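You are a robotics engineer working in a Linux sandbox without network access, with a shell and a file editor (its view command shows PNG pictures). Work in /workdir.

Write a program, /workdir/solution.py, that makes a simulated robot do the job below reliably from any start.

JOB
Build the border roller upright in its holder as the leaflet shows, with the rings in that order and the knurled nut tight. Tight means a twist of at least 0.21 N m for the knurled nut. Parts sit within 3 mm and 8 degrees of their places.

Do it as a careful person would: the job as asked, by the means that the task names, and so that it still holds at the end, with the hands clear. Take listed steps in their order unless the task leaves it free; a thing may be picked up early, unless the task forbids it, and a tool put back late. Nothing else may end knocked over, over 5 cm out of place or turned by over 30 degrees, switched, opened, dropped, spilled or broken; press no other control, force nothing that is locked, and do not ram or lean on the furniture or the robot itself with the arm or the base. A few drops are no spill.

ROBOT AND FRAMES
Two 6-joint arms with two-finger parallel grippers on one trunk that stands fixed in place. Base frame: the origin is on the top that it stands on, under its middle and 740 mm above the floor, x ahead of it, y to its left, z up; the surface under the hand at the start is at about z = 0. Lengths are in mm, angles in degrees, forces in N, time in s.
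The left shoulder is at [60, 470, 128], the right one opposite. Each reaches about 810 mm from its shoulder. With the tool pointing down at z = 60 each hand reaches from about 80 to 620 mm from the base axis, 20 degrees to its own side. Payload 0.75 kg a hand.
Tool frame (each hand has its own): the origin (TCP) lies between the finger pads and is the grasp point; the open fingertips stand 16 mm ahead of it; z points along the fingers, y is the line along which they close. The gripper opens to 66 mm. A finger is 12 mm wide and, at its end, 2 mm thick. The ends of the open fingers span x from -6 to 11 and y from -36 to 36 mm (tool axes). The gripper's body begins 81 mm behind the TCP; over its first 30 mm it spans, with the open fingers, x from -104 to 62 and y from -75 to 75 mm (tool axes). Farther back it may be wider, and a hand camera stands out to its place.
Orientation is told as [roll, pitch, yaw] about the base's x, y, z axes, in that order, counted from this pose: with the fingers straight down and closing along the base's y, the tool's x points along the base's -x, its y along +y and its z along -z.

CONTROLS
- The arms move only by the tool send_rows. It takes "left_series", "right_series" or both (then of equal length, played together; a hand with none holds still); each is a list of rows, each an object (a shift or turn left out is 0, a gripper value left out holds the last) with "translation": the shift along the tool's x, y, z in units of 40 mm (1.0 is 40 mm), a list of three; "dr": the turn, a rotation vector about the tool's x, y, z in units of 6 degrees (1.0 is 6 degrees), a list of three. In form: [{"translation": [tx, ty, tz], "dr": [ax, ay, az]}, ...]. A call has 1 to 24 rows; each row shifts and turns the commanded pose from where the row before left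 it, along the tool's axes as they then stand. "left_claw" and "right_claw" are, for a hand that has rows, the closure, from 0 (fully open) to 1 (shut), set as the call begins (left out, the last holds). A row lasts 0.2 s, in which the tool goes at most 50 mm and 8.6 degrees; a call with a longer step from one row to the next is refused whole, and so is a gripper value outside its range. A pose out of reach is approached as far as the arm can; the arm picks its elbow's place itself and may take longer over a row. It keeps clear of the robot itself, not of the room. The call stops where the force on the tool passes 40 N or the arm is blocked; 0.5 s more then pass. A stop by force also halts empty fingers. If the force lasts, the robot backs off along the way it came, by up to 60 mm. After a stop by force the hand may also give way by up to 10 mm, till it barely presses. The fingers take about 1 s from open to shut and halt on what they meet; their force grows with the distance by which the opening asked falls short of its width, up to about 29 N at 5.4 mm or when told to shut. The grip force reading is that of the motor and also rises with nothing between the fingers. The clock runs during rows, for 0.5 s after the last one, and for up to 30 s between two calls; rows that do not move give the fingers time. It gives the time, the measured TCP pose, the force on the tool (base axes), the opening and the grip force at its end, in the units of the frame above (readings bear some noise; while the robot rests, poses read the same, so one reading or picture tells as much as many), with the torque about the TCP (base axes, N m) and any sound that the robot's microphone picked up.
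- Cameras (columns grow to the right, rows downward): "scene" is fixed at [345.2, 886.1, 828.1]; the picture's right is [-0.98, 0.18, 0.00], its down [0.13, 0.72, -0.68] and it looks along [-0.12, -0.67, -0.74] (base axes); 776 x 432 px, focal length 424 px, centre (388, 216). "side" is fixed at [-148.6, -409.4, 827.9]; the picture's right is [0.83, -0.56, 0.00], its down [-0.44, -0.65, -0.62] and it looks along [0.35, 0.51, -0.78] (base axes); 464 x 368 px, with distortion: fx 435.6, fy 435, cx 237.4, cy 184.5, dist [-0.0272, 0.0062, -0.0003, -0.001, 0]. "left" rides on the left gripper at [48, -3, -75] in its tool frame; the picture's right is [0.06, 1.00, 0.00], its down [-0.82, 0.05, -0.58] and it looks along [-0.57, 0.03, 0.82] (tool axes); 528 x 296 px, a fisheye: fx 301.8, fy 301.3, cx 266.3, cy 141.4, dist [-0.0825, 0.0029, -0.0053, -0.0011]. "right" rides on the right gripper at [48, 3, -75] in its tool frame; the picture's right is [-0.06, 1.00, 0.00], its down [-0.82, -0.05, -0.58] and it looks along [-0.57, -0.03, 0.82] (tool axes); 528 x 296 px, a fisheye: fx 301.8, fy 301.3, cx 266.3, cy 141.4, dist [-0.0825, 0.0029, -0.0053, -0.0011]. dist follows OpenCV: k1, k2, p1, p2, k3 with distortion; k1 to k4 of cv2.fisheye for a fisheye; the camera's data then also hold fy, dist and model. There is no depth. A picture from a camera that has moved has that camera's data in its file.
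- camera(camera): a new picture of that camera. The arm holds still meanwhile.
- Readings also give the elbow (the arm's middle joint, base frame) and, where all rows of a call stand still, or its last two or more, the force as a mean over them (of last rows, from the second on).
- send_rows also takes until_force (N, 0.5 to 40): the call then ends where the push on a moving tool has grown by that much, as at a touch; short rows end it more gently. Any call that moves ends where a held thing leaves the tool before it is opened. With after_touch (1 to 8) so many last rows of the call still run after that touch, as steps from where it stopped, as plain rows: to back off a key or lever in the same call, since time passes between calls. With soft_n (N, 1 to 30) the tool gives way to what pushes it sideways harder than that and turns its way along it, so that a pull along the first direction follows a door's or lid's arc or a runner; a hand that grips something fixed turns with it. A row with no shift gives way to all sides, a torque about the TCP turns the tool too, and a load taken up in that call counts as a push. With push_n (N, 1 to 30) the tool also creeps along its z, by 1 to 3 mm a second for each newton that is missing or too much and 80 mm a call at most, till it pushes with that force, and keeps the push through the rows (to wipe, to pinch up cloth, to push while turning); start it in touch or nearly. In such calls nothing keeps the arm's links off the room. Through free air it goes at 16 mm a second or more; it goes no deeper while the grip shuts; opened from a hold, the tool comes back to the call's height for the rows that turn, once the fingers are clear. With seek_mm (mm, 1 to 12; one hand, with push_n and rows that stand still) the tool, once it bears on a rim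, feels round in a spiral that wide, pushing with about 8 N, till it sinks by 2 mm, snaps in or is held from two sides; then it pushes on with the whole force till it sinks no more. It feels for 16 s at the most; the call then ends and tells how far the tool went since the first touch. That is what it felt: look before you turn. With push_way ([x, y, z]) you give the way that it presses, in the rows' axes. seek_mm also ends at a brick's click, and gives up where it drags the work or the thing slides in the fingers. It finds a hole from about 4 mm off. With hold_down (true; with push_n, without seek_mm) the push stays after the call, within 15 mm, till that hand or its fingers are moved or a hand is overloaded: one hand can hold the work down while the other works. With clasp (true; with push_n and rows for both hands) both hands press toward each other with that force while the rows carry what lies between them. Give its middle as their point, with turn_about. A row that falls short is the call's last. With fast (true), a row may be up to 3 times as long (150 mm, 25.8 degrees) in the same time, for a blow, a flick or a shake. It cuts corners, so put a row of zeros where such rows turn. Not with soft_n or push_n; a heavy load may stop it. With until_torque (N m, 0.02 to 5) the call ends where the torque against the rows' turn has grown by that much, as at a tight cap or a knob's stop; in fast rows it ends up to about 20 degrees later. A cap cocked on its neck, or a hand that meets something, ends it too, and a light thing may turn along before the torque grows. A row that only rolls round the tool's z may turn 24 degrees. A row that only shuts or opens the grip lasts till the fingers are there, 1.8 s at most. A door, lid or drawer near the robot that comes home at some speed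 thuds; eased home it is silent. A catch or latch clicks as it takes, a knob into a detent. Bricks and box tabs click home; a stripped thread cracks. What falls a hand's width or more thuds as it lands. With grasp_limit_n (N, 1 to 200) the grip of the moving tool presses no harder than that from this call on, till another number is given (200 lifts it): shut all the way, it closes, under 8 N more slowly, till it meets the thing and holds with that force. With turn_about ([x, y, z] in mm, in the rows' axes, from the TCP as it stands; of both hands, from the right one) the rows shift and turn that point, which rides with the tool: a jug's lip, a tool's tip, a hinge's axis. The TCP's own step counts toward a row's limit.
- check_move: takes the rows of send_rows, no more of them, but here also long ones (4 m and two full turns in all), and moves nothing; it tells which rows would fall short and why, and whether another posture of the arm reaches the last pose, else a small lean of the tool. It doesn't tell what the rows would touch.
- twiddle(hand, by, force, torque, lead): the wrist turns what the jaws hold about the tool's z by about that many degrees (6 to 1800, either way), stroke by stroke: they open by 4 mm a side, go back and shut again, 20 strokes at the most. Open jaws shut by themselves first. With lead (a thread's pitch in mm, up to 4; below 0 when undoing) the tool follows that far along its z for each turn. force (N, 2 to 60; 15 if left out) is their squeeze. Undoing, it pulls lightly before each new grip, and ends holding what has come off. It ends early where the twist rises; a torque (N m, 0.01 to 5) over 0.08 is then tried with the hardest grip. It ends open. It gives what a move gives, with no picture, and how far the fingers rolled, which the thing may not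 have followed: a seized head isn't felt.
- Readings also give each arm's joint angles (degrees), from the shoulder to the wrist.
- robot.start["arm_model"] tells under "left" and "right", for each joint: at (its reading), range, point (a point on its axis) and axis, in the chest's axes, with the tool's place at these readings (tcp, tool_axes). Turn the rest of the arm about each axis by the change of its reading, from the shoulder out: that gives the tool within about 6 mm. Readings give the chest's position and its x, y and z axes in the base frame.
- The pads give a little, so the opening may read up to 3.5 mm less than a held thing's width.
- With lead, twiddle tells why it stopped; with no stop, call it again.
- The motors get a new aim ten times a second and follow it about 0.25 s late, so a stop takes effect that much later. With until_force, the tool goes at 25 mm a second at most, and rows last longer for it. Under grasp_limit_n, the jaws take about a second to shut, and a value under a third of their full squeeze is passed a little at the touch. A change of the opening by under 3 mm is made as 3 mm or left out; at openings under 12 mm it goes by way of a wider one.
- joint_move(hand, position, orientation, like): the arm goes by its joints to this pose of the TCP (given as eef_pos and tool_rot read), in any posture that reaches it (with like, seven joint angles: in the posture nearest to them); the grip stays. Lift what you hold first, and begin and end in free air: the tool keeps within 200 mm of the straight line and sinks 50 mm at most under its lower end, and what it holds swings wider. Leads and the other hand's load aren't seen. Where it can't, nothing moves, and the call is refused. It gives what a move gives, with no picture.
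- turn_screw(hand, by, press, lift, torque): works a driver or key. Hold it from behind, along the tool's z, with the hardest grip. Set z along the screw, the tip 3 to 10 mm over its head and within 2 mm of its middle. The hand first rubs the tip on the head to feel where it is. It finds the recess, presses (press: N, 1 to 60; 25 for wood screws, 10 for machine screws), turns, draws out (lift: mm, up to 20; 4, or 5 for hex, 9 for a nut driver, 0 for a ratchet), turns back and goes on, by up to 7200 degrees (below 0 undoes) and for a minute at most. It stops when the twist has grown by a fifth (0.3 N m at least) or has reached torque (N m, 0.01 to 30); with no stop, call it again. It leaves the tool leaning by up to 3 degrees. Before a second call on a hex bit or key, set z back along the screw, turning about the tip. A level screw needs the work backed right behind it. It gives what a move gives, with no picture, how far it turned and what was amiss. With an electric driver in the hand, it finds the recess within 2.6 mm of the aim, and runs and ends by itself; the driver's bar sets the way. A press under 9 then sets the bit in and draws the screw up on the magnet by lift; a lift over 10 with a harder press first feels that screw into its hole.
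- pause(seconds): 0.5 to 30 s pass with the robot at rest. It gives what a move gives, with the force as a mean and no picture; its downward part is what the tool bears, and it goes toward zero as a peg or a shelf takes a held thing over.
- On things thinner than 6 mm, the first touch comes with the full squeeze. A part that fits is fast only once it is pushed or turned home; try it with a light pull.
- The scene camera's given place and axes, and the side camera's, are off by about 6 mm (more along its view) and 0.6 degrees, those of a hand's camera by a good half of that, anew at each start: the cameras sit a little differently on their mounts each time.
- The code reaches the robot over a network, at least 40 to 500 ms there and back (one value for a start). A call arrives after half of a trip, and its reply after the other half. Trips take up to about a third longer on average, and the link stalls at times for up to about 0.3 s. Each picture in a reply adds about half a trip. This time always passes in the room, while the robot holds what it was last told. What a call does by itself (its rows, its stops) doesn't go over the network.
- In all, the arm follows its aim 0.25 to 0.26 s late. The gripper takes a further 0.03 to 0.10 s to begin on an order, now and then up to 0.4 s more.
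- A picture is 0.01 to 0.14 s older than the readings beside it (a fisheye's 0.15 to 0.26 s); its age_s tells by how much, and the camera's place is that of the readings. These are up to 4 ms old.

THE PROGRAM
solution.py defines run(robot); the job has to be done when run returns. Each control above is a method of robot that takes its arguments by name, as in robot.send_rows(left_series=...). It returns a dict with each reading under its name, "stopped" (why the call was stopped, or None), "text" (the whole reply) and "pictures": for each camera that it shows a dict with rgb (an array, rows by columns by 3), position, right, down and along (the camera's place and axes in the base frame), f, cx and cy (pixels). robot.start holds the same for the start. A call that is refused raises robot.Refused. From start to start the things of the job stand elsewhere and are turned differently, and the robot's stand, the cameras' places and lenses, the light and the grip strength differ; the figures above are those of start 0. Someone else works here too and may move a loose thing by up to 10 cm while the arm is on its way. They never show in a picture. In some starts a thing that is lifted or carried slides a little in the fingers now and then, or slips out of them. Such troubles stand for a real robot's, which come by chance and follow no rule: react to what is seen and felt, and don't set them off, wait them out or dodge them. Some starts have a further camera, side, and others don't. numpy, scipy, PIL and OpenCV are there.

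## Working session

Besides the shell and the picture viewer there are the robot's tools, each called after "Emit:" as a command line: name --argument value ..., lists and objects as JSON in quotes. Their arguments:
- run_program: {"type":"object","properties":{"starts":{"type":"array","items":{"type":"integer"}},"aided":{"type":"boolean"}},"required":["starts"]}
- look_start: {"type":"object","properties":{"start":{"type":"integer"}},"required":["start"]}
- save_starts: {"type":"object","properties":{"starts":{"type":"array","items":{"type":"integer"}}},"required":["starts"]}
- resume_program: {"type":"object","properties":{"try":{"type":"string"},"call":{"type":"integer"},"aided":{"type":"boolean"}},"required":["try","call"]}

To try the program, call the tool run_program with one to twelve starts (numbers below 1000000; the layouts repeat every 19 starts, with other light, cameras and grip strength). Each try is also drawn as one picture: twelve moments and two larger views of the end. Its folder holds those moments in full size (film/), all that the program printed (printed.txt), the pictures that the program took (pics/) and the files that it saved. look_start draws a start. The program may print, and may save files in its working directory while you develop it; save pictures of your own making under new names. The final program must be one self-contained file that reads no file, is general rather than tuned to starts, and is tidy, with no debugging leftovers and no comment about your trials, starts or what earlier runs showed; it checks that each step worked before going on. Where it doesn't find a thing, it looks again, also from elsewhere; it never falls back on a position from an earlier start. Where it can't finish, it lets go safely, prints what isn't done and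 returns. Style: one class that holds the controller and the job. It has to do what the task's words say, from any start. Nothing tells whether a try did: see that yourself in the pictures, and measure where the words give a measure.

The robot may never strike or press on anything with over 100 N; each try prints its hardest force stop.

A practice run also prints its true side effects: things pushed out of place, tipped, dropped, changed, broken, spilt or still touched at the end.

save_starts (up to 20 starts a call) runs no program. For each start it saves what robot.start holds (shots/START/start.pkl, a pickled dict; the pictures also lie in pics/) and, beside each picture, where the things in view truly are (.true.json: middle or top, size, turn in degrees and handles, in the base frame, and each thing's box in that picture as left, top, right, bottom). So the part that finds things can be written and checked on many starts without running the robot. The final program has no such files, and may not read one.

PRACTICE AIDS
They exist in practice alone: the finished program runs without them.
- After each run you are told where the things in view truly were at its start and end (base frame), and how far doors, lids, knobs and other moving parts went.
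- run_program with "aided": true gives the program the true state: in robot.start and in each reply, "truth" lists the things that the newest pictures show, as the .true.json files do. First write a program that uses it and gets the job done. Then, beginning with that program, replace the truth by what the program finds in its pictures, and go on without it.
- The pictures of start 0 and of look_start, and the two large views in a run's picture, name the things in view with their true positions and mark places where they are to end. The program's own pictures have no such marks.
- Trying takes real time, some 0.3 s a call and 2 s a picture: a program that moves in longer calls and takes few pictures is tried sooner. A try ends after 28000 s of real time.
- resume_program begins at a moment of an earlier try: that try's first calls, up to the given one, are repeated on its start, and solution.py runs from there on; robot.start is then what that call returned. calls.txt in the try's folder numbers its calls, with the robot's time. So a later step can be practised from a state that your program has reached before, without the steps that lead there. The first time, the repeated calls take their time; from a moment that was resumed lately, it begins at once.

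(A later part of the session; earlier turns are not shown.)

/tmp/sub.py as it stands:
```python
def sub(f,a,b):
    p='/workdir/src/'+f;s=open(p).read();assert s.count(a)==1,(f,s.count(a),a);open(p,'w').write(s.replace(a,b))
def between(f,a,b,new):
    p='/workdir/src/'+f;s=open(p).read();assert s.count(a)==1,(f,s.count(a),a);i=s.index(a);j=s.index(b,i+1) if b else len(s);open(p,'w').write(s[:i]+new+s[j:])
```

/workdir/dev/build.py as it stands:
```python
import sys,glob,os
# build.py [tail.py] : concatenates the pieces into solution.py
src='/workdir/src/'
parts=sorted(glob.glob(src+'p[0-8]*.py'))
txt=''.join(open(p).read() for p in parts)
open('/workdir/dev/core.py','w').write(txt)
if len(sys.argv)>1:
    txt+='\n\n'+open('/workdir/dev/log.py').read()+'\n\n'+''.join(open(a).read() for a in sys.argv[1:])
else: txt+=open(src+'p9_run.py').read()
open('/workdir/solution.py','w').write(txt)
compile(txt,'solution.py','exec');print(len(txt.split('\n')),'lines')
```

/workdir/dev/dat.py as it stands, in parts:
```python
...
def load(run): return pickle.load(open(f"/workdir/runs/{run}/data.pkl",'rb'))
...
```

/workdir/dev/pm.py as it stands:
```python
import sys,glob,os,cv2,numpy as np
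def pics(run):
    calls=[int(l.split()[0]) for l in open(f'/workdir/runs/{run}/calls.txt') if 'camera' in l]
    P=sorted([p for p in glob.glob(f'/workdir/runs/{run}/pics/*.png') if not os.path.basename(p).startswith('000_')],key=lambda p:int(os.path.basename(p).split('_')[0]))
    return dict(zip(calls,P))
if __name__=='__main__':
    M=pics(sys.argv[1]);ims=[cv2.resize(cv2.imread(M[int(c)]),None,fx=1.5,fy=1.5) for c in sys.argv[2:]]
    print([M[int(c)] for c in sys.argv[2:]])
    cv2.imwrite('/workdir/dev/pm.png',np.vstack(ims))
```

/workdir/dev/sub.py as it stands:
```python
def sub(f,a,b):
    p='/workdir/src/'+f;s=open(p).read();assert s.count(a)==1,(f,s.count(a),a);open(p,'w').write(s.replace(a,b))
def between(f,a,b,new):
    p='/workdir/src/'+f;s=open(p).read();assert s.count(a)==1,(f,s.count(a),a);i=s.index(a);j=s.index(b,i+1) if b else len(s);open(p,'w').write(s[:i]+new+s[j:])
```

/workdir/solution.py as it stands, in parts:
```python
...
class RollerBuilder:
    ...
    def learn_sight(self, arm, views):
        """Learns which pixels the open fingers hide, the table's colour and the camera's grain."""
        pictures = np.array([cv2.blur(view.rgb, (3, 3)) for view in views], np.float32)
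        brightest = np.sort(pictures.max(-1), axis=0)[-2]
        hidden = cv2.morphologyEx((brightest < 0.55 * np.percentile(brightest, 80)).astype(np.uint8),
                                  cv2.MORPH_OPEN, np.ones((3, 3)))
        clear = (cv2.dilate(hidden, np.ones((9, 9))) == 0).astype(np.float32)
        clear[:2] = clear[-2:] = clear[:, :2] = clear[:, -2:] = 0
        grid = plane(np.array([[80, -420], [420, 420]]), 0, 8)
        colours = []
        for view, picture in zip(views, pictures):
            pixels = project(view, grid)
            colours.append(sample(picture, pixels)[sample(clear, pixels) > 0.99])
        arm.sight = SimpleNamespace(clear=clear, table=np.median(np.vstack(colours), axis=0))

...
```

View /tmp/m.png

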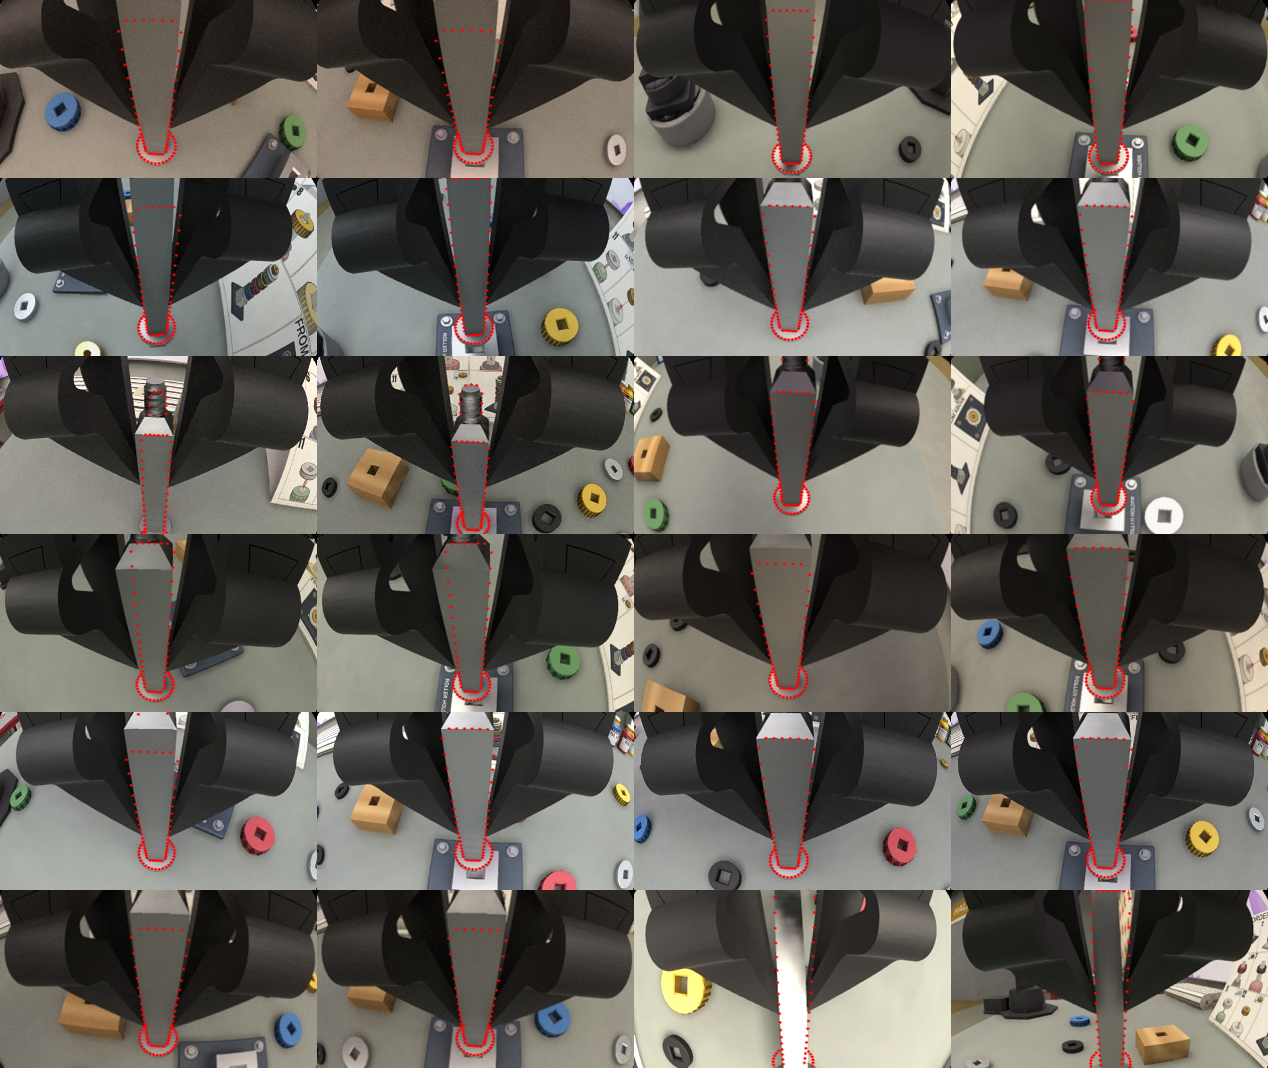

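```bash
cd /workdir/dev; f=$(basename $(grep -l "and the camera's grain" ../src/*.py)); python3 - <<EOF
from sub import *
sub('$f',"Learns which pixels the open fingers hide, the table's colour and the camera's grain.","Learns which pixels the open fingers hide, and the table's colour.")
EOF
python3 build.py; cd ..; cp solution.py final_v4.py; diff final_v3.py final_v4.py; awk 'length>120' solution.py | wc -l; python3 -m pyflakes solution.py 2>&1 | head; df -h /workdir | tail -1
```

```text
1791 lines
363c363
<         fits.append((snap(thing, views, freedom, (8, 4, 2.5)) - 0.01 * norm(slide), thing.place, thing.axes))
---
>         fits.append((snap(thing, views, freedom, (8, 4, 2.5)) - 0.01 * min(norm(slide), 10), thing.place, thing.axes))
470,471c470,471
< SLIDES_IN_HAND = [(0, 0, 0), (4, 0, 0), (-4, 0, 0), (0, 0, -4), (9, 0, 0), (-9, 0, 0), (0, 0, -9), (0, 0, 9),
<                   (0, 0, -18)]
---
> SLIDES_IN_HAND = [(0, 0, 0), (4, 0, 0), (-4, 0, 0), (0, 0, -4), (9, 0, 0), (-9, 0, 0), (0, 0, -9), (0, 0, 9)]
> SLIDES_OF_BAR = [(0, 0, -slide) for slide in range(14, 55, 4)]
1032c1032
<         """Learns which pixels the open fingers hide, the table's colour and the camera's grain."""
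---
>         """Learns which pixels the open fingers hide, and the table's colour."""
1453c1453,1454
<         score = snap_near(thing, [view], IN_HAND, SLIDES_IN_HAND)
---
>         slides = SLIDES_IN_HAND + (SLIDES_OF_BAR if thing.name == "spindle" else [])
>         score = snap_near(thing, [view], IN_HAND, slides)
0
python3.13: No module named pyflakes
/dev/vda        252G  2.7G   79G   4% /
```

Emit:
run_program --starts '[118,121,122,123,124,125,126,127,128,129,130,131]'

```text
start 118: the program ran to its end; ended at 1428 s after 794 calls; force stops 0; side effects: none; picture: runs/077_start118/film.png
truly, at the start (base frame, mm): spindle middle [428.0, 307.0, 79.0], turned -70.0 degrees; end disc middle [139.0, -118.0, 5.0], turned -52.0 degrees; dot ring middle [121.0, 141.0, 8.0], turned -141.0 degrees; spacer middle [322.0, -375.0, 5.0], turned -78.0 degrees; diamond ring middle [358.0, -174.0, 8.0], turned 35.0 degrees; spacer middle [470.0, 237.0, 5.0], turned 69.0 degrees; bar ring middle [468.0, -392.0, 8.0], turned 74.0 degrees; spacer middle [210.0, 212.0, 5.0], turned 114.0 degrees; cross ring middle [210.0, 310.0, 8.0], turned -88.0 degrees; end disc middle [401.0, -264.0, 5.0], turned -76.0 degrees; knurled nut middle [547.0, -295.0, 6.0], turned 10.0 degrees; spindle block middle [410.0, 150.0, 16.0], turned -90.0 degrees; leaflet middle [610.0, -31.0, 133.0], turned -91.0 degrees
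truly, at the end (base frame, mm): spindle middle [330.0, 0.0, 89.0], turned -93.0 degrees; end disc middle [330.0, 0.0, 148.0], turned -93.0 degrees; dot ring middle [330.0, 0.0, 58.0], turned -4.0 degrees; spacer middle [330.0, 0.0, 122.0], turned 177.0 degrees; diamond ring middle [330.0, 0.0, 83.0], turned 176.0 degrees; spacer middle [330.0, 0.0, 70.0], turned -4.0 degrees; bar ring middle [330.0, 0.0, 109.0], turned 177.0 degrees; spacer middle [330.0, 0.0, 96.0], turned 86.0 degrees; cross ring middle [330.0, 0.0, 135.0], turned -2.0 degrees; end disc middle [330.0, 0.0, 45.0], turned -3.0 degrees; knurled nut middle [330.0, 0.0, 159.0], turned -90.0 degrees

start 121: the program ran to its end; ended at 1346 s after 812 calls; force stops 0; side effects: none; picture: runs/077_start121/film.png
truly, at the start (base frame, mm): spindle middle [225.0, 161.0, 79.0], turned -116.0 degrees; end disc middle [331.0, -169.0, 5.0], turned -66.0 degrees; dot ring middle [121.0, 246.0, 8.0], turned 132.0 degrees; spacer middle [170.0, -195.0, 5.0], turned -85.0 degrees; diamond ring middle [187.0, -299.0, 8.0], turned -24.0 degrees; spacer middle [184.0, 19.0, 5.0], turned -140.0 degrees; bar ring middle [396.0, 97.0, 8.0], turned -147.0 degrees; spacer middle [274.0, 409.0, 5.0], turned -105.0 degrees; cross ring middle [209.0, 270.0, 8.0], turned -103.0 degrees; end disc middle [81.0, -88.0, 5.0], turned 43.0 degrees; knurled nut middle [402.0, -318.0, 6.0], turned 110.0 degrees; spindle block middle [360.0, 200.0, 16.0], turned -90.0 degrees; leaflet middle [567.0, -30.0, 133.0], turned -88.0 degrees; striped fabric bolt middle [620.0, 550.0, 25.0], turned 2.0 degrees; sealed dye bottle middle [650.0, -350.0, 55.0], turned -93.0 degrees
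truly, at the end (base frame, mm): spindle middle [280.0, 50.0, 89.0], turned -93.0 degrees; end disc middle [280.0, 50.0, 148.0], turned -4.0 degrees; dot ring middle [280.0, 50.0, 58.0], turned 86.0 degrees; spacer middle [280.0, 50.0, 122.0], turned 177.0 degrees; diamond ring middle [280.0, 50.0, 83.0], turned 176.0 degrees; spacer middle [280.0, 50.0, 71.0], turned -95.0 degrees; bar ring middle [280.0, 50.0, 109.0], turned 177.0 degrees; spacer middle [280.0, 50.0, 96.0], turned -94.0 degrees; cross ring middle [280.0, 50.0, 135.0], turned 176.0 degrees; end disc middle [280.0, 50.0, 45.0], turned 86.0 degrees; knurled nut middle [280.0, 50.0, 159.0], turned -124.0 degrees; spindle block middle [360.0, 200.0, 16.0], turned -90.0 degrees

start 122: the program ran to its end; ended at 1128 s after 745 calls; force stops 0; side effects: none; picture: runs/077_start122/film.png
truly, at the start (base frame, mm): spindle middle [259.0, -33.0, 79.0], turned -27.0 degrees; end disc middle [220.0, -106.0, 5.0], turned -131.0 degrees; dot ring middle [239.0, 272.0, 8.0], turned 93.0 degrees; spacer middle [270.0, 98.0, 5.0], turned -43.0 degrees; diamond ring middle [189.0, -324.0, 8.0], turned 15.0 degrees; spacer middle [156.0, 37.0, 5.0], turned 139.0 degrees; bar ring middle [416.0, 8.0, 8.0], turned 44.0 degrees; spacer middle [540.0, 347.0, 5.0], turned -156.0 degrees; cross ring middle [350.0, 381.0, 8.0], turned -53.0 degrees; end disc middle [286.0, -210.0, 5.0], turned -102.0 degrees; knurled nut middle [404.0, -205.0, 6.0], turned -158.0 degrees; spindle block middle [410.0, 150.0, 16.0], turned -90.0 degrees; leaflet middle [622.0, 7.0, 133.0], turned -97.0 degrees
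truly, at the end (base frame, mm): spindle middle [330.0, 0.0, 89.0], turned -3.0 degrees; end disc middle [330.0, 0.0, 148.0], turned -94.0 degrees; dot ring middle [330.0, 0.0, 57.0], turned -5.0 degrees; spacer middle [330.0, 0.0, 96.0], turned -5.0 degrees; diamond ring middle [330.0, 0.0, 83.0], turned -94.0 degrees; spacer middle [330.0, 0.0, 70.0], turned 176.0 degrees; bar ring middle [330.0, 0.0, 109.0], turned 86.0 degrees; spacer middle [330.0, 0.0, 122.0], turned 175.0 degrees; cross ring middle [330.0, 0.0, 135.0], turned 175.0 degrees; end disc middle [330.0, 0.0, 44.0], turned -95.0 degrees; knurled nut middle [330.0, 0.0, 159.0], turned 156.0 degrees

start 123: the program ran to its end; ended at 1326 s after 911 calls; force stops 0; side effects: none; picture: runs/077_start123/film.png
truly, at the start (base frame, mm): spindle middle [419.0, -14.0, 79.0], turned -120.0 degrees; end disc middle [315.0, -434.0, 5.0], turned 23.0 degrees; dot ring middle [421.0, 325.0, 8.0], turned -134.0 degrees; spacer middle [446.0, -278.0, 5.0], turned 94.0 degrees; diamond ring middle [377.0, -221.0, 8.0], turned -110.0 degrees; spacer middle [288.0, 396.0, 5.0], turned -31.0 degrees; bar ring middle [228.0, -13.0, 8.0], turned 72.0 degrees; spacer middle [296.0, 176.0, 5.0], turned -133.0 degrees; cross ring middle [142.0, 47.0, 8.0], turned 35.0 degrees; end disc middle [392.0, -106.0, 5.0], turned 37.0 degrees; knurled nut middle [474.0, -217.0, 6.0], turned -17.0 degrees; spindle block middle [410.0, 150.0, 16.0], turned -90.0 degrees; leaflet middle [629.0, -66.0, 133.0], turned -86.0 degrees
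truly, at the end (base frame, mm): spindle middle [330.0, 0.0, 89.0], turned -93.0 degrees; end disc middle [330.0, 0.0, 149.0], turned 176.0 degrees; dot ring middle [330.0, 0.0, 58.0], turned -92.0 degrees; spacer middle [330.0, 0.0, 123.0], turned -93.0 degrees; diamond ring middle [330.0, 0.0, 84.0], turned -93.0 degrees; spacer middle [330.0, 0.0, 97.0], turned -2.0 degrees; bar ring middle [330.0, 0.0, 110.0], turned 87.0 degrees; spacer middle [330.0, 0.0, 71.0], turned -92.0 degrees; cross ring middle [330.0, 0.0, 136.0], turned -95.0 degrees; end disc middle [330.0, 0.0, 45.0], turned -92.0 degrees; knurled nut middle [330.0, 0.0, 160.0], turned -95.0 degrees

start 124: the program ran to its end; ended at 1111 s after 757 calls; force stops 0; side effects: none; picture: runs/077_start124/film.png
truly, at the start (base frame, mm): spindle middle [544.0, 226.0, 79.0], turned 119.0 degrees; end disc middle [461.0, -341.0, 5.0], turned -123.0 degrees; dot ring middle [250.0, 300.0, 8.0], turned 91.0 degrees; spacer middle [403.0, -54.0, 5.0], turned 88.0 degrees; diamond ring middle [323.0, -155.0, 8.0], turned 157.0 degrees; spacer middle [407.0, -153.0, 5.0], turned 39.0 degrees; bar ring middle [246.0, 76.0, 8.0], turned 174.0 degrees; spacer middle [378.0, 300.0, 5.0], turned -125.0 degrees; cross ring middle [175.0, 171.0, 8.0], turned 157.0 degrees; end disc middle [199.0, -68.0, 5.0], turned -50.0 degrees; knurled nut middle [287.0, -260.0, 6.0], turned -42.0 degrees; spindle block middle [410.0, 150.0, 16.0], turned -90.0 degrees; leaflet middle [630.0, -71.0, 133.0], turned -83.0 degrees
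truly, at the end (base frame, mm): spindle middle [330.0, 0.0, 89.0], turned 87.0 degrees; end disc middle [330.0, 0.0, 148.0], turned 87.0 degrees; dot ring middle [330.0, 0.0, 58.0], turned 85.0 degrees; spacer middle [330.0, 0.0, 71.0], turned -4.0 degrees; diamond ring middle [330.0, 0.0, 83.0], turned 175.0 degrees; spacer middle [330.0, 0.0, 122.0], turned 176.0 degrees; bar ring middle [330.0, 0.0, 109.0], turned 175.0 degrees; spacer middle [330.0, 0.0, 96.0], turned -94.0 degrees; cross ring middle [330.0, 0.0, 135.0], turned 175.0 degrees; end disc middle [330.0, 0.0, 45.0], turned -94.0 degrees; knurled nut middle [330.0, 0.0, 159.0], turned 109.0 degrees

start 125: the program ran to its end; ended at 1387 s after 724 calls; force stops 0; side effects: none; picture: runs/077_start125/film.png
truly, at the start (base frame, mm): spindle middle [218.0, 251.0, 79.0], turned -52.0 degrees; end disc middle [269.0, 78.0, 5.0], turned 80.0 degrees; dot ring middle [297.0, 202.0, 8.0], turned 148.0 degrees; spacer middle [281.0, 1.0, 5.0], turned -88.0 degrees; diamond ring middle [190.0, -89.0, 8.0], turned 100.0 degrees; spacer middle [109.0, 195.0, 5.0], turned 176.0 degrees; bar ring middle [324.0, -214.0, 8.0], turned -11.0 degrees; spacer middle [233.0, 400.0, 5.0], turned 169.0 degrees; cross ring middle [62.0, 111.0, 8.0], turned 158.0 degrees; end disc middle [126.0, 18.0, 5.0], turned -160.0 degrees; knurled nut middle [198.0, -218.0, 6.0], turned 174.0 degrees; leaflet middle [480.0, 105.0, 133.0], turned -90.0 degrees; spindle block middle [260.0, 300.0, 16.0], turned -90.0 degrees; sealed dye bottle middle [550.0, -250.0, 55.0], turned -93.0 degrees; sealed dye bottle middle [538.0, -315.0, 55.0], turned -92.0 degrees; sealed dye bottle middle [550.0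, -380.0, 55.0], turned -84.0 degrees
truly, at the end (base frame, mm): spindle middle [180.0, 150.0, 89.0], turned -93.0 degrees; end disc middle [180.0, 150.0, 44.0], turned 85.0 degrees; dot ring middle [180.0, 150.0, 57.0], turned 87.0 degrees; spacer middle [180.0, 150.0, 70.0], turned -93.0 degrees; diamond ring middle [180.0, 150.0, 83.0], turned 176.0 degrees; spacer middle [180.0, 150.0, 96.0], turned 176.0 degrees; bar ring middle [180.0, 150.0, 109.0], turned 87.0 degrees; spacer middle [180.0, 150.0, 122.0], turned 87.0 degrees; cross ring middle [180.0, 150.0, 135.0], turned 176.0 degrees; end disc middle [180.0, 150.0, 148.0], turned 176.0 degrees; knurled nut middle [180.0, 150.0, 159.0], turned -146.0 degrees; spindle block middle [260.0, 300.0, 16.0], turned -90.0 degrees; sealed dye bottle middle [538.0, -445.0, 55.0], turned -99.0 degrees; sealed dye bottle middle [550.0, -380.0, 55.0], turned -84.0 degrees; sealed dye bottle middle [538.0, -315.0, 55.0], turned -92.0 degrees; striped fabric bolt middle [520.0, 650.0, 25.0], turned 2.0 degrees

start 126: the program ran to its end; ended at 1304 s after 936 calls; force stops 0; side effects: none; picture: runs/077_start126/film.png
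truly, at the start (base frame, mm): spindle middle [132.0, 182.0, 79.0], turned 32.0 degrees; end disc middle [107.0, -285.0, 5.0], turned -111.0 degrees; dot ring middle [304.0, 61.0, 8.0], turned 80.0 degrees; spacer middle [247.0, -394.0, 5.0], turned 78.0 degrees; diamond ring middle [268.0, -205.0, 8.0], turned 72.0 degrees; spacer middle [434.0, -62.0, 5.0], turned -120.0 degrees; bar ring middle [555.0, -345.0, 8.0], turned -16.0 degrees; spacer middle [110.0, -56.0, 5.0], turned -61.0 degrees; cross ring middle [305.0, 292.0, 8.0], turned -29.0 degrees; end disc middle [232.0, -74.0, 5.0], turned -28.0 degrees; knurled nut middle [339.0, -177.0, 6.0], turned -93.0 degrees; spindle block middle [410.0, 50.0, 16.0], turned -90.0 degrees; leaflet middle [583.0, -40.0, 133.0], turned -88.0 degrees
truly, at the end (base frame, mm): spindle middle [330.0, -100.0, 89.0], turned 87.0 degrees; end disc middle [330.0, -100.0, 148.0], turned -93.0 degrees; dot ring middle [330.0, -100.0, 58.0], turned 86.0 degrees; spacer middle [330.0, -100.0, 122.0], turned 176.0 degrees; diamond ring middle [330.0, -100.0, 83.0], turned 86.0 degrees; spacer middle [330.0, -100.0, 71.0], turned -94.0 degrees; bar ring middle [330.0, -100.0, 109.0], turned -4.0 degrees; spacer middle [330.0, -100.0, 96.0], turned -94.0 degrees; cross ring middle [330.0, -100.0, 135.0], turned 84.0 degrees; end disc middle [330.0, -100.0, 45.0], turned -4.0 degrees; knurled nut middle [330.0, -100.0, 159.0], turned 28.0 degrees

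start 127: the program ran to its end; ended at 1304 s after 845 calls; force stops 0; side effects: none; picture: runs/077_start127/film.png
truly, at the start (base frame, mm): spindle middle [261.0, 235.0, 79.0], turned -137.0 degrees; end disc middle [267.0, -29.0, 5.0], turned 19.0 degrees; dot ring middle [212.0, 356.0, 8.0], turned 178.0 degrees; spacer middle [164.0, 5.0, 5.0], turned -69.0 degrees; diamond ring middle [498.0, -138.0, 8.0], turned -27.0 degrees; spacer middle [485.0, 356.0, 5.0], turned 115.0 degrees; bar ring middle [104.0, -194.0, 8.0], turned -37.0 degrees; spacer middle [359.0, 533.0, 5.0], turned -73.0 degrees; cross ring middle [401.0, 118.0, 8.0], turned 31.0 degrees; end disc middle [330.0, -110.0, 5.0], turned -83.0 degrees; knurled nut middle [359.0, -217.0, 6.0], turned 1.0 degrees; spindle block middle [410.0, 250.0, 16.0], turned -90.0 degrees; leaflet middle [639.0, 130.0, 133.0], turned -88.0 degrees
truly, at the end (base frame, mm): spindle middle [330.0, 100.0, 89.0], turned 177.0 degrees; end disc middle [330.0, 100.0, 45.0], turned -4.0 degrees; dot ring middle [330.0, 100.0, 58.0], turned 86.0 degrees; spacer middle [330.0, 100.0, 96.0], turned -94.0 degrees; diamond ring middle [330.0, 100.0, 83.0], turned -94.0 degrees; spacer middle [330.0, 100.0, 122.0], turned 85.0 degrees; bar ring middle [330.0, 100.0, 109.0], turned -3.0 degrees; spacer middle [330.0, 100.0, 70.0], turned 176.0 degrees; cross ring middle [330.0, 100.0, 135.0], turned 84.0 degrees; end disc middle [330.0, 100.0, 148.0], turned -93.0 degrees; knurled nut middle [330.0, 100.0, 159.0], turned -164.0 degrees; spindle block middle [410.0, 250.0, 16.0], turned -90.0 degrees

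start 128: the program ran to its end; ended at 1094 s after 731 calls; force stops 0; side effects: none; picture: runs/077_start128/film.png
truly, at the start (base frame, mm): spindle middle [116.0, 115.0, 79.0], turned -113.0 degrees; end disc middle [247.0, -185.0, 5.0], turned 89.0 degrees; dot ring middle [460.0, 235.0, 8.0], turned 159.0 degrees; spacer middle [441.0, -435.0, 5.0], turned -17.0 degrees; diamond ring middle [252.0, -363.0, 8.0], turned 71.0 degrees; spacer middle [156.0, 271.0, 5.0], turned 139.0 degrees; bar ring middle [333.0, -264.0, 8.0], turned 85.0 degrees; spacer middle [370.0, 273.0, 5.0], turned 164.0 degrees; cross ring middle [177.0, -92.0, 8.0], turned -125.0 degrees; end disc middle [42.0, -243.0, 5.0], turned -100.0 degrees; knurled nut middle [347.0, -366.0, 6.0], turned 113.0 degrees; striped fabric bolt middle [620.0, 450.0, 25.0], turned 2.0 degrees; sealed dye bottle middle [638.0, -515.0, 55.0], turned -92.0 degrees; sealed dye bottle middle [650.0, -450.0, 55.0], turned -93.0 degrees; sealed dye bottle middle [650.0, -580.0, 55.0], turned -84.0 degrees; sealed dye bottle middle [638.0, -645.0, 55.0], turned -99.0 degrees
truly, at the end (base frame, mm): spindle middle [280.0, -50.0, 89.0], turned -3.0 degrees; end disc middle [280.0, -50.0, 45.0], turned 87.0 degrees; dot ring middle [280.0, -50.0, 58.0], turned 87.0 degrees; spacer middle [280.0, -50.0, 70.0], turned -3.0 degrees; diamond ring middle [280.0, -50.0, 83.0], turned 177.0 degrees; spacer middle [280.0, -50.0, 96.0], turned -3.0 degrees; bar ring middle [280.0, -50.0, 109.0], turned 177.0 degrees; spacer middle [280.0, -50.0, 122.0], turned 87.0 degrees; cross ring middle [280.0, -50.0, 135.0], turned -94.0 degrees; end disc middle [280.0, -50.0, 148.0], turned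 176.0 degrees; knurled nut middle [280.0, -50.0, 159.0], turned 79.0 degrees

start 129: the program ran to its end; ended at 1270 s after 856 calls; force stops 0; side effects: none; picture: runs/077_start129/film.png
truly, at the start (base frame, mm): spindle middle [343.0, -85.0, 79.0], turned 5.0 degrees; end disc middle [139.0, -38.0, 5.0], turned 13.0 degrees; dot ring middle [268.0, 329.0, 8.0], turned -163.0 degrees; spacer middle [348.0, -146.0, 5.0], turned 56.0 degrees; diamond ring middle [172.0, -235.0, 8.0], turned 65.0 degrees; spacer middle [146.0, 278.0, 5.0], turned -153.0 degrees; bar ring middle [339.0, 68.0, 8.0], turned -90.0 degrees; spacer middle [199.0, 476.0, 5.0], turned -99.0 degrees; cross ring middle [184.0, 171.0, 8.0], turned -119.0 degrees; end disc middle [325.0, -300.0, 5.0], turned -3.0 degrees; knurled nut middle [268.0, -94.0, 6.0], turned 88.0 degrees; leaflet middle [520.0, -27.0, 133.0], turned -96.0 degrees; spindle block middle [310.0, 200.0, 16.0], turned -90.0 degrees; striped fabric bolt middle [570.0, 550.0, 25.0], turned 2.0 degrees; sealed dye bottle middle [600.0, -350.0, 55.0], turned -93.0 degrees; sealed dye bottle middle [588.0, -415.0, 55.0], turned -92.0 degrees
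truly, at the end (base frame, mm): spindle middle [230.0, 50.0, 89.0], turned -3.0 degrees; end disc middle [230.0, 50.0, 45.0], turned -4.0 degrees; dot ring middle [230.0, 50.0, 58.0], turned 176.0 degrees; spacer middle [230.0, 50.0, 96.0], turned 176.0 degrees; diamond ring middle [230.0, 50.0, 83.0], turned -3.0 degrees; spacer middle [230.0, 50.0, 71.0], turned 176.0 degrees; bar ring middle [230.0, 50.0, 109.0], turned -93.0 degrees; spacer middle [230.0, 50.0, 122.0], turned -95.0 degrees; cross ring middle [230.0, 50.0, 135.0], turned -95.0 degrees; end disc middle [230.0, 50.0, 148.0], turned -4.0 degrees; knurled nut middle [230.0, 50.0, 159.0], turned 141.0 degrees; spindle block middle [310.0, 200.0, 16.0], turned -90.0 degrees; sealed dye bottle middle [588.0, -415.0, 55.0], turned -92.0 degrees; striped fabric bolt middle [570.0, 550.0, 25.0], turned 2.0 degrees; sealed dye bottle middle [588.0, -545.0, 55.0], turned -99.0 degrees

start 130: the program ran to its end; ended at 1444 s after 907 calls; force stops 0; side effects: none; picture: runs/077_start130/film.png
truly, at the start (base frame, mm): spindle middle [287.0, 328.0, 79.0], turned 87.0 degrees; end disc middle [148.0, -145.0, 5.0], turned -178.0 degrees; dot ring middle [185.0, 397.0, 8.0], turned 139.0 degrees; spacer middle [506.0, -160.0, 5.0], turned -155.0 degrees; diamond ring middle [130.0, -222.0, 8.0], turned -149.0 degrees; spacer middle [230.0, 130.0, 5.0], turned 28.0 degrees; bar ring middle [253.0, -112.0, 8.0], turned -45.0 degrees; spacer middle [375.0, 434.0, 5.0], turned 81.0 degrees; cross ring middle [433.0, 333.0, 8.0], turned -114.0 degrees; end disc middle [290.0, -228.0, 5.0], turned -163.0 degrees; knurled nut middle [374.0, -385.0, 6.0], turned 131.0 degrees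; spindle block middle [360.0, 200.0, 16.0], turned -90.0 degrees; leaflet middle [591.0, 99.0, 133.0], turned -91.0 degrees; sealed dye bottle middle [650.0, -350.0, 55.0], turned -93.0 degrees
truly, at the end (base frame, mm): spindle middle [280.0, 50.0, 89.0], turned 87.0 degrees; end disc middle [280.0, 50.0, 45.0], turned 177.0 degrees; dot ring middle [280.0, 50.0, 58.0], turned 176.0 degrees; spacer middle [280.0, 50.0, 122.0], turned 177.0 degrees; diamond ring middle [280.0, 50.0, 83.0], turned 86.0 degrees; spacer middle [280.0, 50.0, 96.0], turned 86.0 degrees; bar ring middle [280.0, 50.0, 109.0], turned -3.0 degrees; spacer middle [280.0, 50.0, 71.0], turned -2.0 degrees; cross ring middle [280.0, 50.0, 135.0], turned 175.0 degrees; end disc middle [280.0, 50.0, 148.0], turned -5.0 degrees; knurled nut middle [280.0, 50.0, 159.0], turned -105.0 degrees; spindle block middle [360.0, 200.0, 16.0], turned -90.0 degrees

start 131: the program ran to its end; ended at 1358 s after 936 calls; force stops 0; side effects: none; picture: runs/077_start131/film.png
truly, at the start (base frame, mm): spindle middle [477.0, 326.0, 79.0], turned 12.0 degrees; end disc middle [422.0, -251.0, 5.0], turned 108.0 degrees; dot ring middle [225.0, 39.0, 8.0], turned -19.0 degrees; spacer middle [349.0, -89.0, 5.0], turned 140.0 degrees; diamond ring middle [425.0, -344.0, 8.0], turned 135.0 degrees; spacer middle [197.0, 309.0, 5.0], turned 144.0 degrees; bar ring middle [366.0, -168.0, 8.0], turned 62.0 degrees; spacer middle [360.0, 249.0, 5.0], turned -175.0 degrees; cross ring middle [407.0, 21.0, 8.0], turned 54.0 degrees; end disc middle [272.0, -216.0, 5.0], turned 128.0 degrees; knurled nut middle [527.0, -286.0, 6.0], turned 107.0 degrees; spindle block middle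 [410.0, 150.0, 16.0], turned -90.0 degrees; leaflet middle [634.0, -21.0, 133.0], turned -92.0 degrees
truly, at the end (base frame, mm): spindle middle [330.0, 0.0, 89.0], turned -2.0 degrees; end disc middle [330.0, 0.0, 148.0], turned -93.0 degrees; dot ring middle [330.0, 0.0, 57.0], turned -2.0 degrees; spacer middle [330.0, 0.0, 96.0], turned 176.0 degrees; diamond ring middle [330.0, 0.0, 83.0], turned 86.0 degrees; spacer middle [330.0, 0.0, 122.0], turned 87.0 degrees; bar ring middle [330.0, 0.0, 109.0], turned 87.0 degrees; spacer middle [330.0, 0.0, 70.0], turned 177.0 degrees; cross ring middle [330.0, 0.0, 135.0], turned 86.0 degrees; end disc middle [330.0, 0.0, 44.0], turned -92.0 degrees; knurled nut middle [330.0, 0.0, 159.0], turned -156.0 degrees
```

```bash
cd /workdir; for s in 118 121 122 123 124 125 126 127 128 129 130 131; do d=runs/077_start$s; echo "$s printed=[$(cat $d/printed.txt)] cams=$(grep -c camera $d/calls.txt) joint_moves=$(grep joint_move $d/calls.txt | awk '{print $1}' | tr '\n' ' ')"; done; cut -d' ' -f4- runs/077_start*/calls.txt | sort | uniq -c
python3 - <<'EOF'
import sys,json,numpy as np
sys.path.insert(0,'/workdir/dev')
from pm import pics
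for s in (118,121,122,123,124,125,126,127,128,129,130,131):
    M=pics(f'077_start{s}');out=[]
    for c,p in list(M.items())[38:]:
        j=json.load(open(p[:-3]+'json'));z=j['position'][2]
        out.append(('L' if 'left' in p else 'R')+str(int(z//10)))
    print(s,' '.join(out))
EOF
```

```text
118 printed=[] cams=84 joint_moves=1 2 461 536 
121 printed=[] cams=87 joint_moves=1 2 
122 printed=[] cams=85 joint_moves=1 2 
123 printed=[] cams=84 joint_moves=1 2 538 764 822 
124 printed=[] cams=84 joint_moves=1 2 97 141 317 481 635 
125 printed=[] cams=86 joint_moves=1 2 
126 printed=[] cams=86 joint_moves=1 2 379 
127 printed=[] cams=92 joint_moves=1 2 
128 printed=[] cams=84 joint_moves=1 2 377 
129 printed=[] cams=84 joint_moves=1 2 436 711 
130 printed=[] cams=92 joint_moves=1 2 
131 printed=[] cams=89 joint_moves=1 2 384 
   1037 camera
     39 joint_move
   8878 send_rows
118 L24 L17 L18 L24 L23 R15 R12 R27 R19 L15 L13 L26 L19 L15 L13 L27 L21 R15 R13 R27 R23 L15 L12 L26 L23 R15 R13 R27 R24 R14 R12 R26 R26 L15 L12 L26 L27 R14 R12 R26 R28 R14 R12 R26 R25 R31
121 L25 L19 L20 L25 L23 L14 L12 L27 L18 L14 L12 L26 L25 L14 L11 L25 L23 R16 R13 R27 R26 R25 L14 L12 L25 L26 L14 L12 L26 L25 R15 R13 R27 R25 L15 L12 L26 L28 R15 R12 R26 R28 R15 R12 L14 L12 L26 L25 L30
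122 L26 L20 L22 L24 L23 R15 R12 R27 R18 L15 L13 L26 L20 L15 L13 L27 L21 R15 R13 R26 R27 R23 L15 L12 L26 L24 L14 L12 L26 L25 L15 L12 L27 L26 L15 L13 L27 L28 R14 R12 R26 R28 R14 R11 R26 R25 R31
123 R24 R18 R19 R23 R22 R15 R13 R27 R18 L15 L13 L27 L22 L15 L13 L27 L21 R15 R13 R26 R24 L15 L13 L27 L23 R15 R12 R27 R24 R15 R13 R26 R27 L15 L13 L27 L27 R15 R13 R27 R28 R14 R12 R26 R24 R31
124 L24 L18 L19 L23 L26 L14 L12 L27 L19 L15 L12 L26 L20 R14 R12 R26 R21 R16 R13 R27 R23 L14 L12 L26 L24 R15 R13 R27 R24 R14 R12 R27 R27 L15 L13 L27 L27 R14 R12 R27 R28 R14 R12 R26 R25 R31
125 L25 L19 L20 L25 L23 L14 L11 L26 L21 L14 L12 L26 L22 L14 L12 L26 L21 L14 L12 L26 L23 L14 L12 L26 L23 R15 R14 R26 R24 L15 L12 L27 L25 L14 L12 L26 L28 L14 L11 L26 L29 R14 R12 L14 L12 L26 L25 L30
126 L21 L16 L18 L23 L20 R14 R12 R26 R18 R16 R12 R27 R20 R14 R12 R26 R21 R14 R12 R26 R24 R14 R12 R26 R23 R14 R12 R26 R25 R14 R12 R26 R26 L16 L15 L27 L26 R14 R12 R26 R29 R15 R12 R14 R12 R26 R25 R28
127 L26 L19 L21 L22 L26 L14 L11 L26 L19 L15 L12 L27 L25 L14 L31 L29 L29 L34 L15 L12 L26 L23 R15 R14 R26 R27 R23 L15 L12 L26 L27 L15 L14 L28 L25 L15 L13 L27 L26 L16 L14 L28 L29 L12 L10 L24 L27 R15 R12 L15 L12 L26 L25 L31
128 L24 L18 L19 L23 L20 R14 R12 R26 R19 L15 L13 L26 L21 R14 R12 R26 R21 R14 R12 R26 R25 L15 L12 L26 L22 R14 R12 R26 R25 L15 L12 L26 L24 R14 R12 R26 R28 R14 R12 R26 R29 R14 R12 R26 R25 R29
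129 R24 R17 R19 R27 R25 L14 L12 L26 L20 L14 L12 L26 L22 L14 L12 L26 L23 R15 R12 R26 R22 R15 R12 R26 R23 L14 L12 L26 L25 L15 L13 L27 L26 L14 L12 L26 L28 R14 R12 R26 R27 R14 R11 R26 R24 R29
130 L26 L19 L20 L21 L26 R15 R13 R26 R18 L15 L13 L27 L25 L20 L17 L25 L14 L12 L26 L21 R14 R13 R27 R27 R27 R26 L14 L12 L26 L24 R15 R13 R27 R27 R23 R13 R11 R25 R26 L15 L12 L27 L27 R14 R13 R27 R30 R14 R12 L14 L12 L26 L25 L30
131 L25 L18 L20 L25 L24 R15 R13 R26 R18 L15 L28 L29 L32 L32 L15 L13 L27 L20 L15 L13 L27 L21 R16 R13 R26 R23 R15 R13 R27 R24 R15 R13 R27 R24 L14 L12 L26 L26 L15 L13 L26 L28 R14 R12 R26 R27 R14 R12 R26 R25 R31
```

```bash
cd /workdir; cmp solution.py final_v4.py && echo "solution = final_v4"; python3 - <<'EOF'
import sys,cv2,numpy as np
sys.path.insert(0,'/workdir/dev')
from pm import pics
def row(s,idx):
    M=list(pics(f'077_start{s}').items())[38:];ims=[]
    for i in idx:
        c,p=M[i];im=cv2.resize(cv2.imread(p)[::-1,::-1].copy(),None,fx=.6,fy=.6,interpolation=cv2.INTER_AREA)
        cv2.putText(im,f'{s} call {c}',(4,14),0,.45,(0,255,255),1);ims.append(im)
    return np.hstack(ims)
cv2.imwrite('/tmp/inc.png',np.vstack([row(127,[13,14,18,19,20]),row(131,[9,10,14,15,16]),row(130,[11,12,13,14,15]),row(130,[21,22,23,24,25]),row(121,[17,18,19,20,21]),row(122,[17,18,19,20,21]),row(127,[22,23,24,25,26]),row(130,[30,31,32,33,34])]))
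EOF
```

```text
solution = final_v4
```

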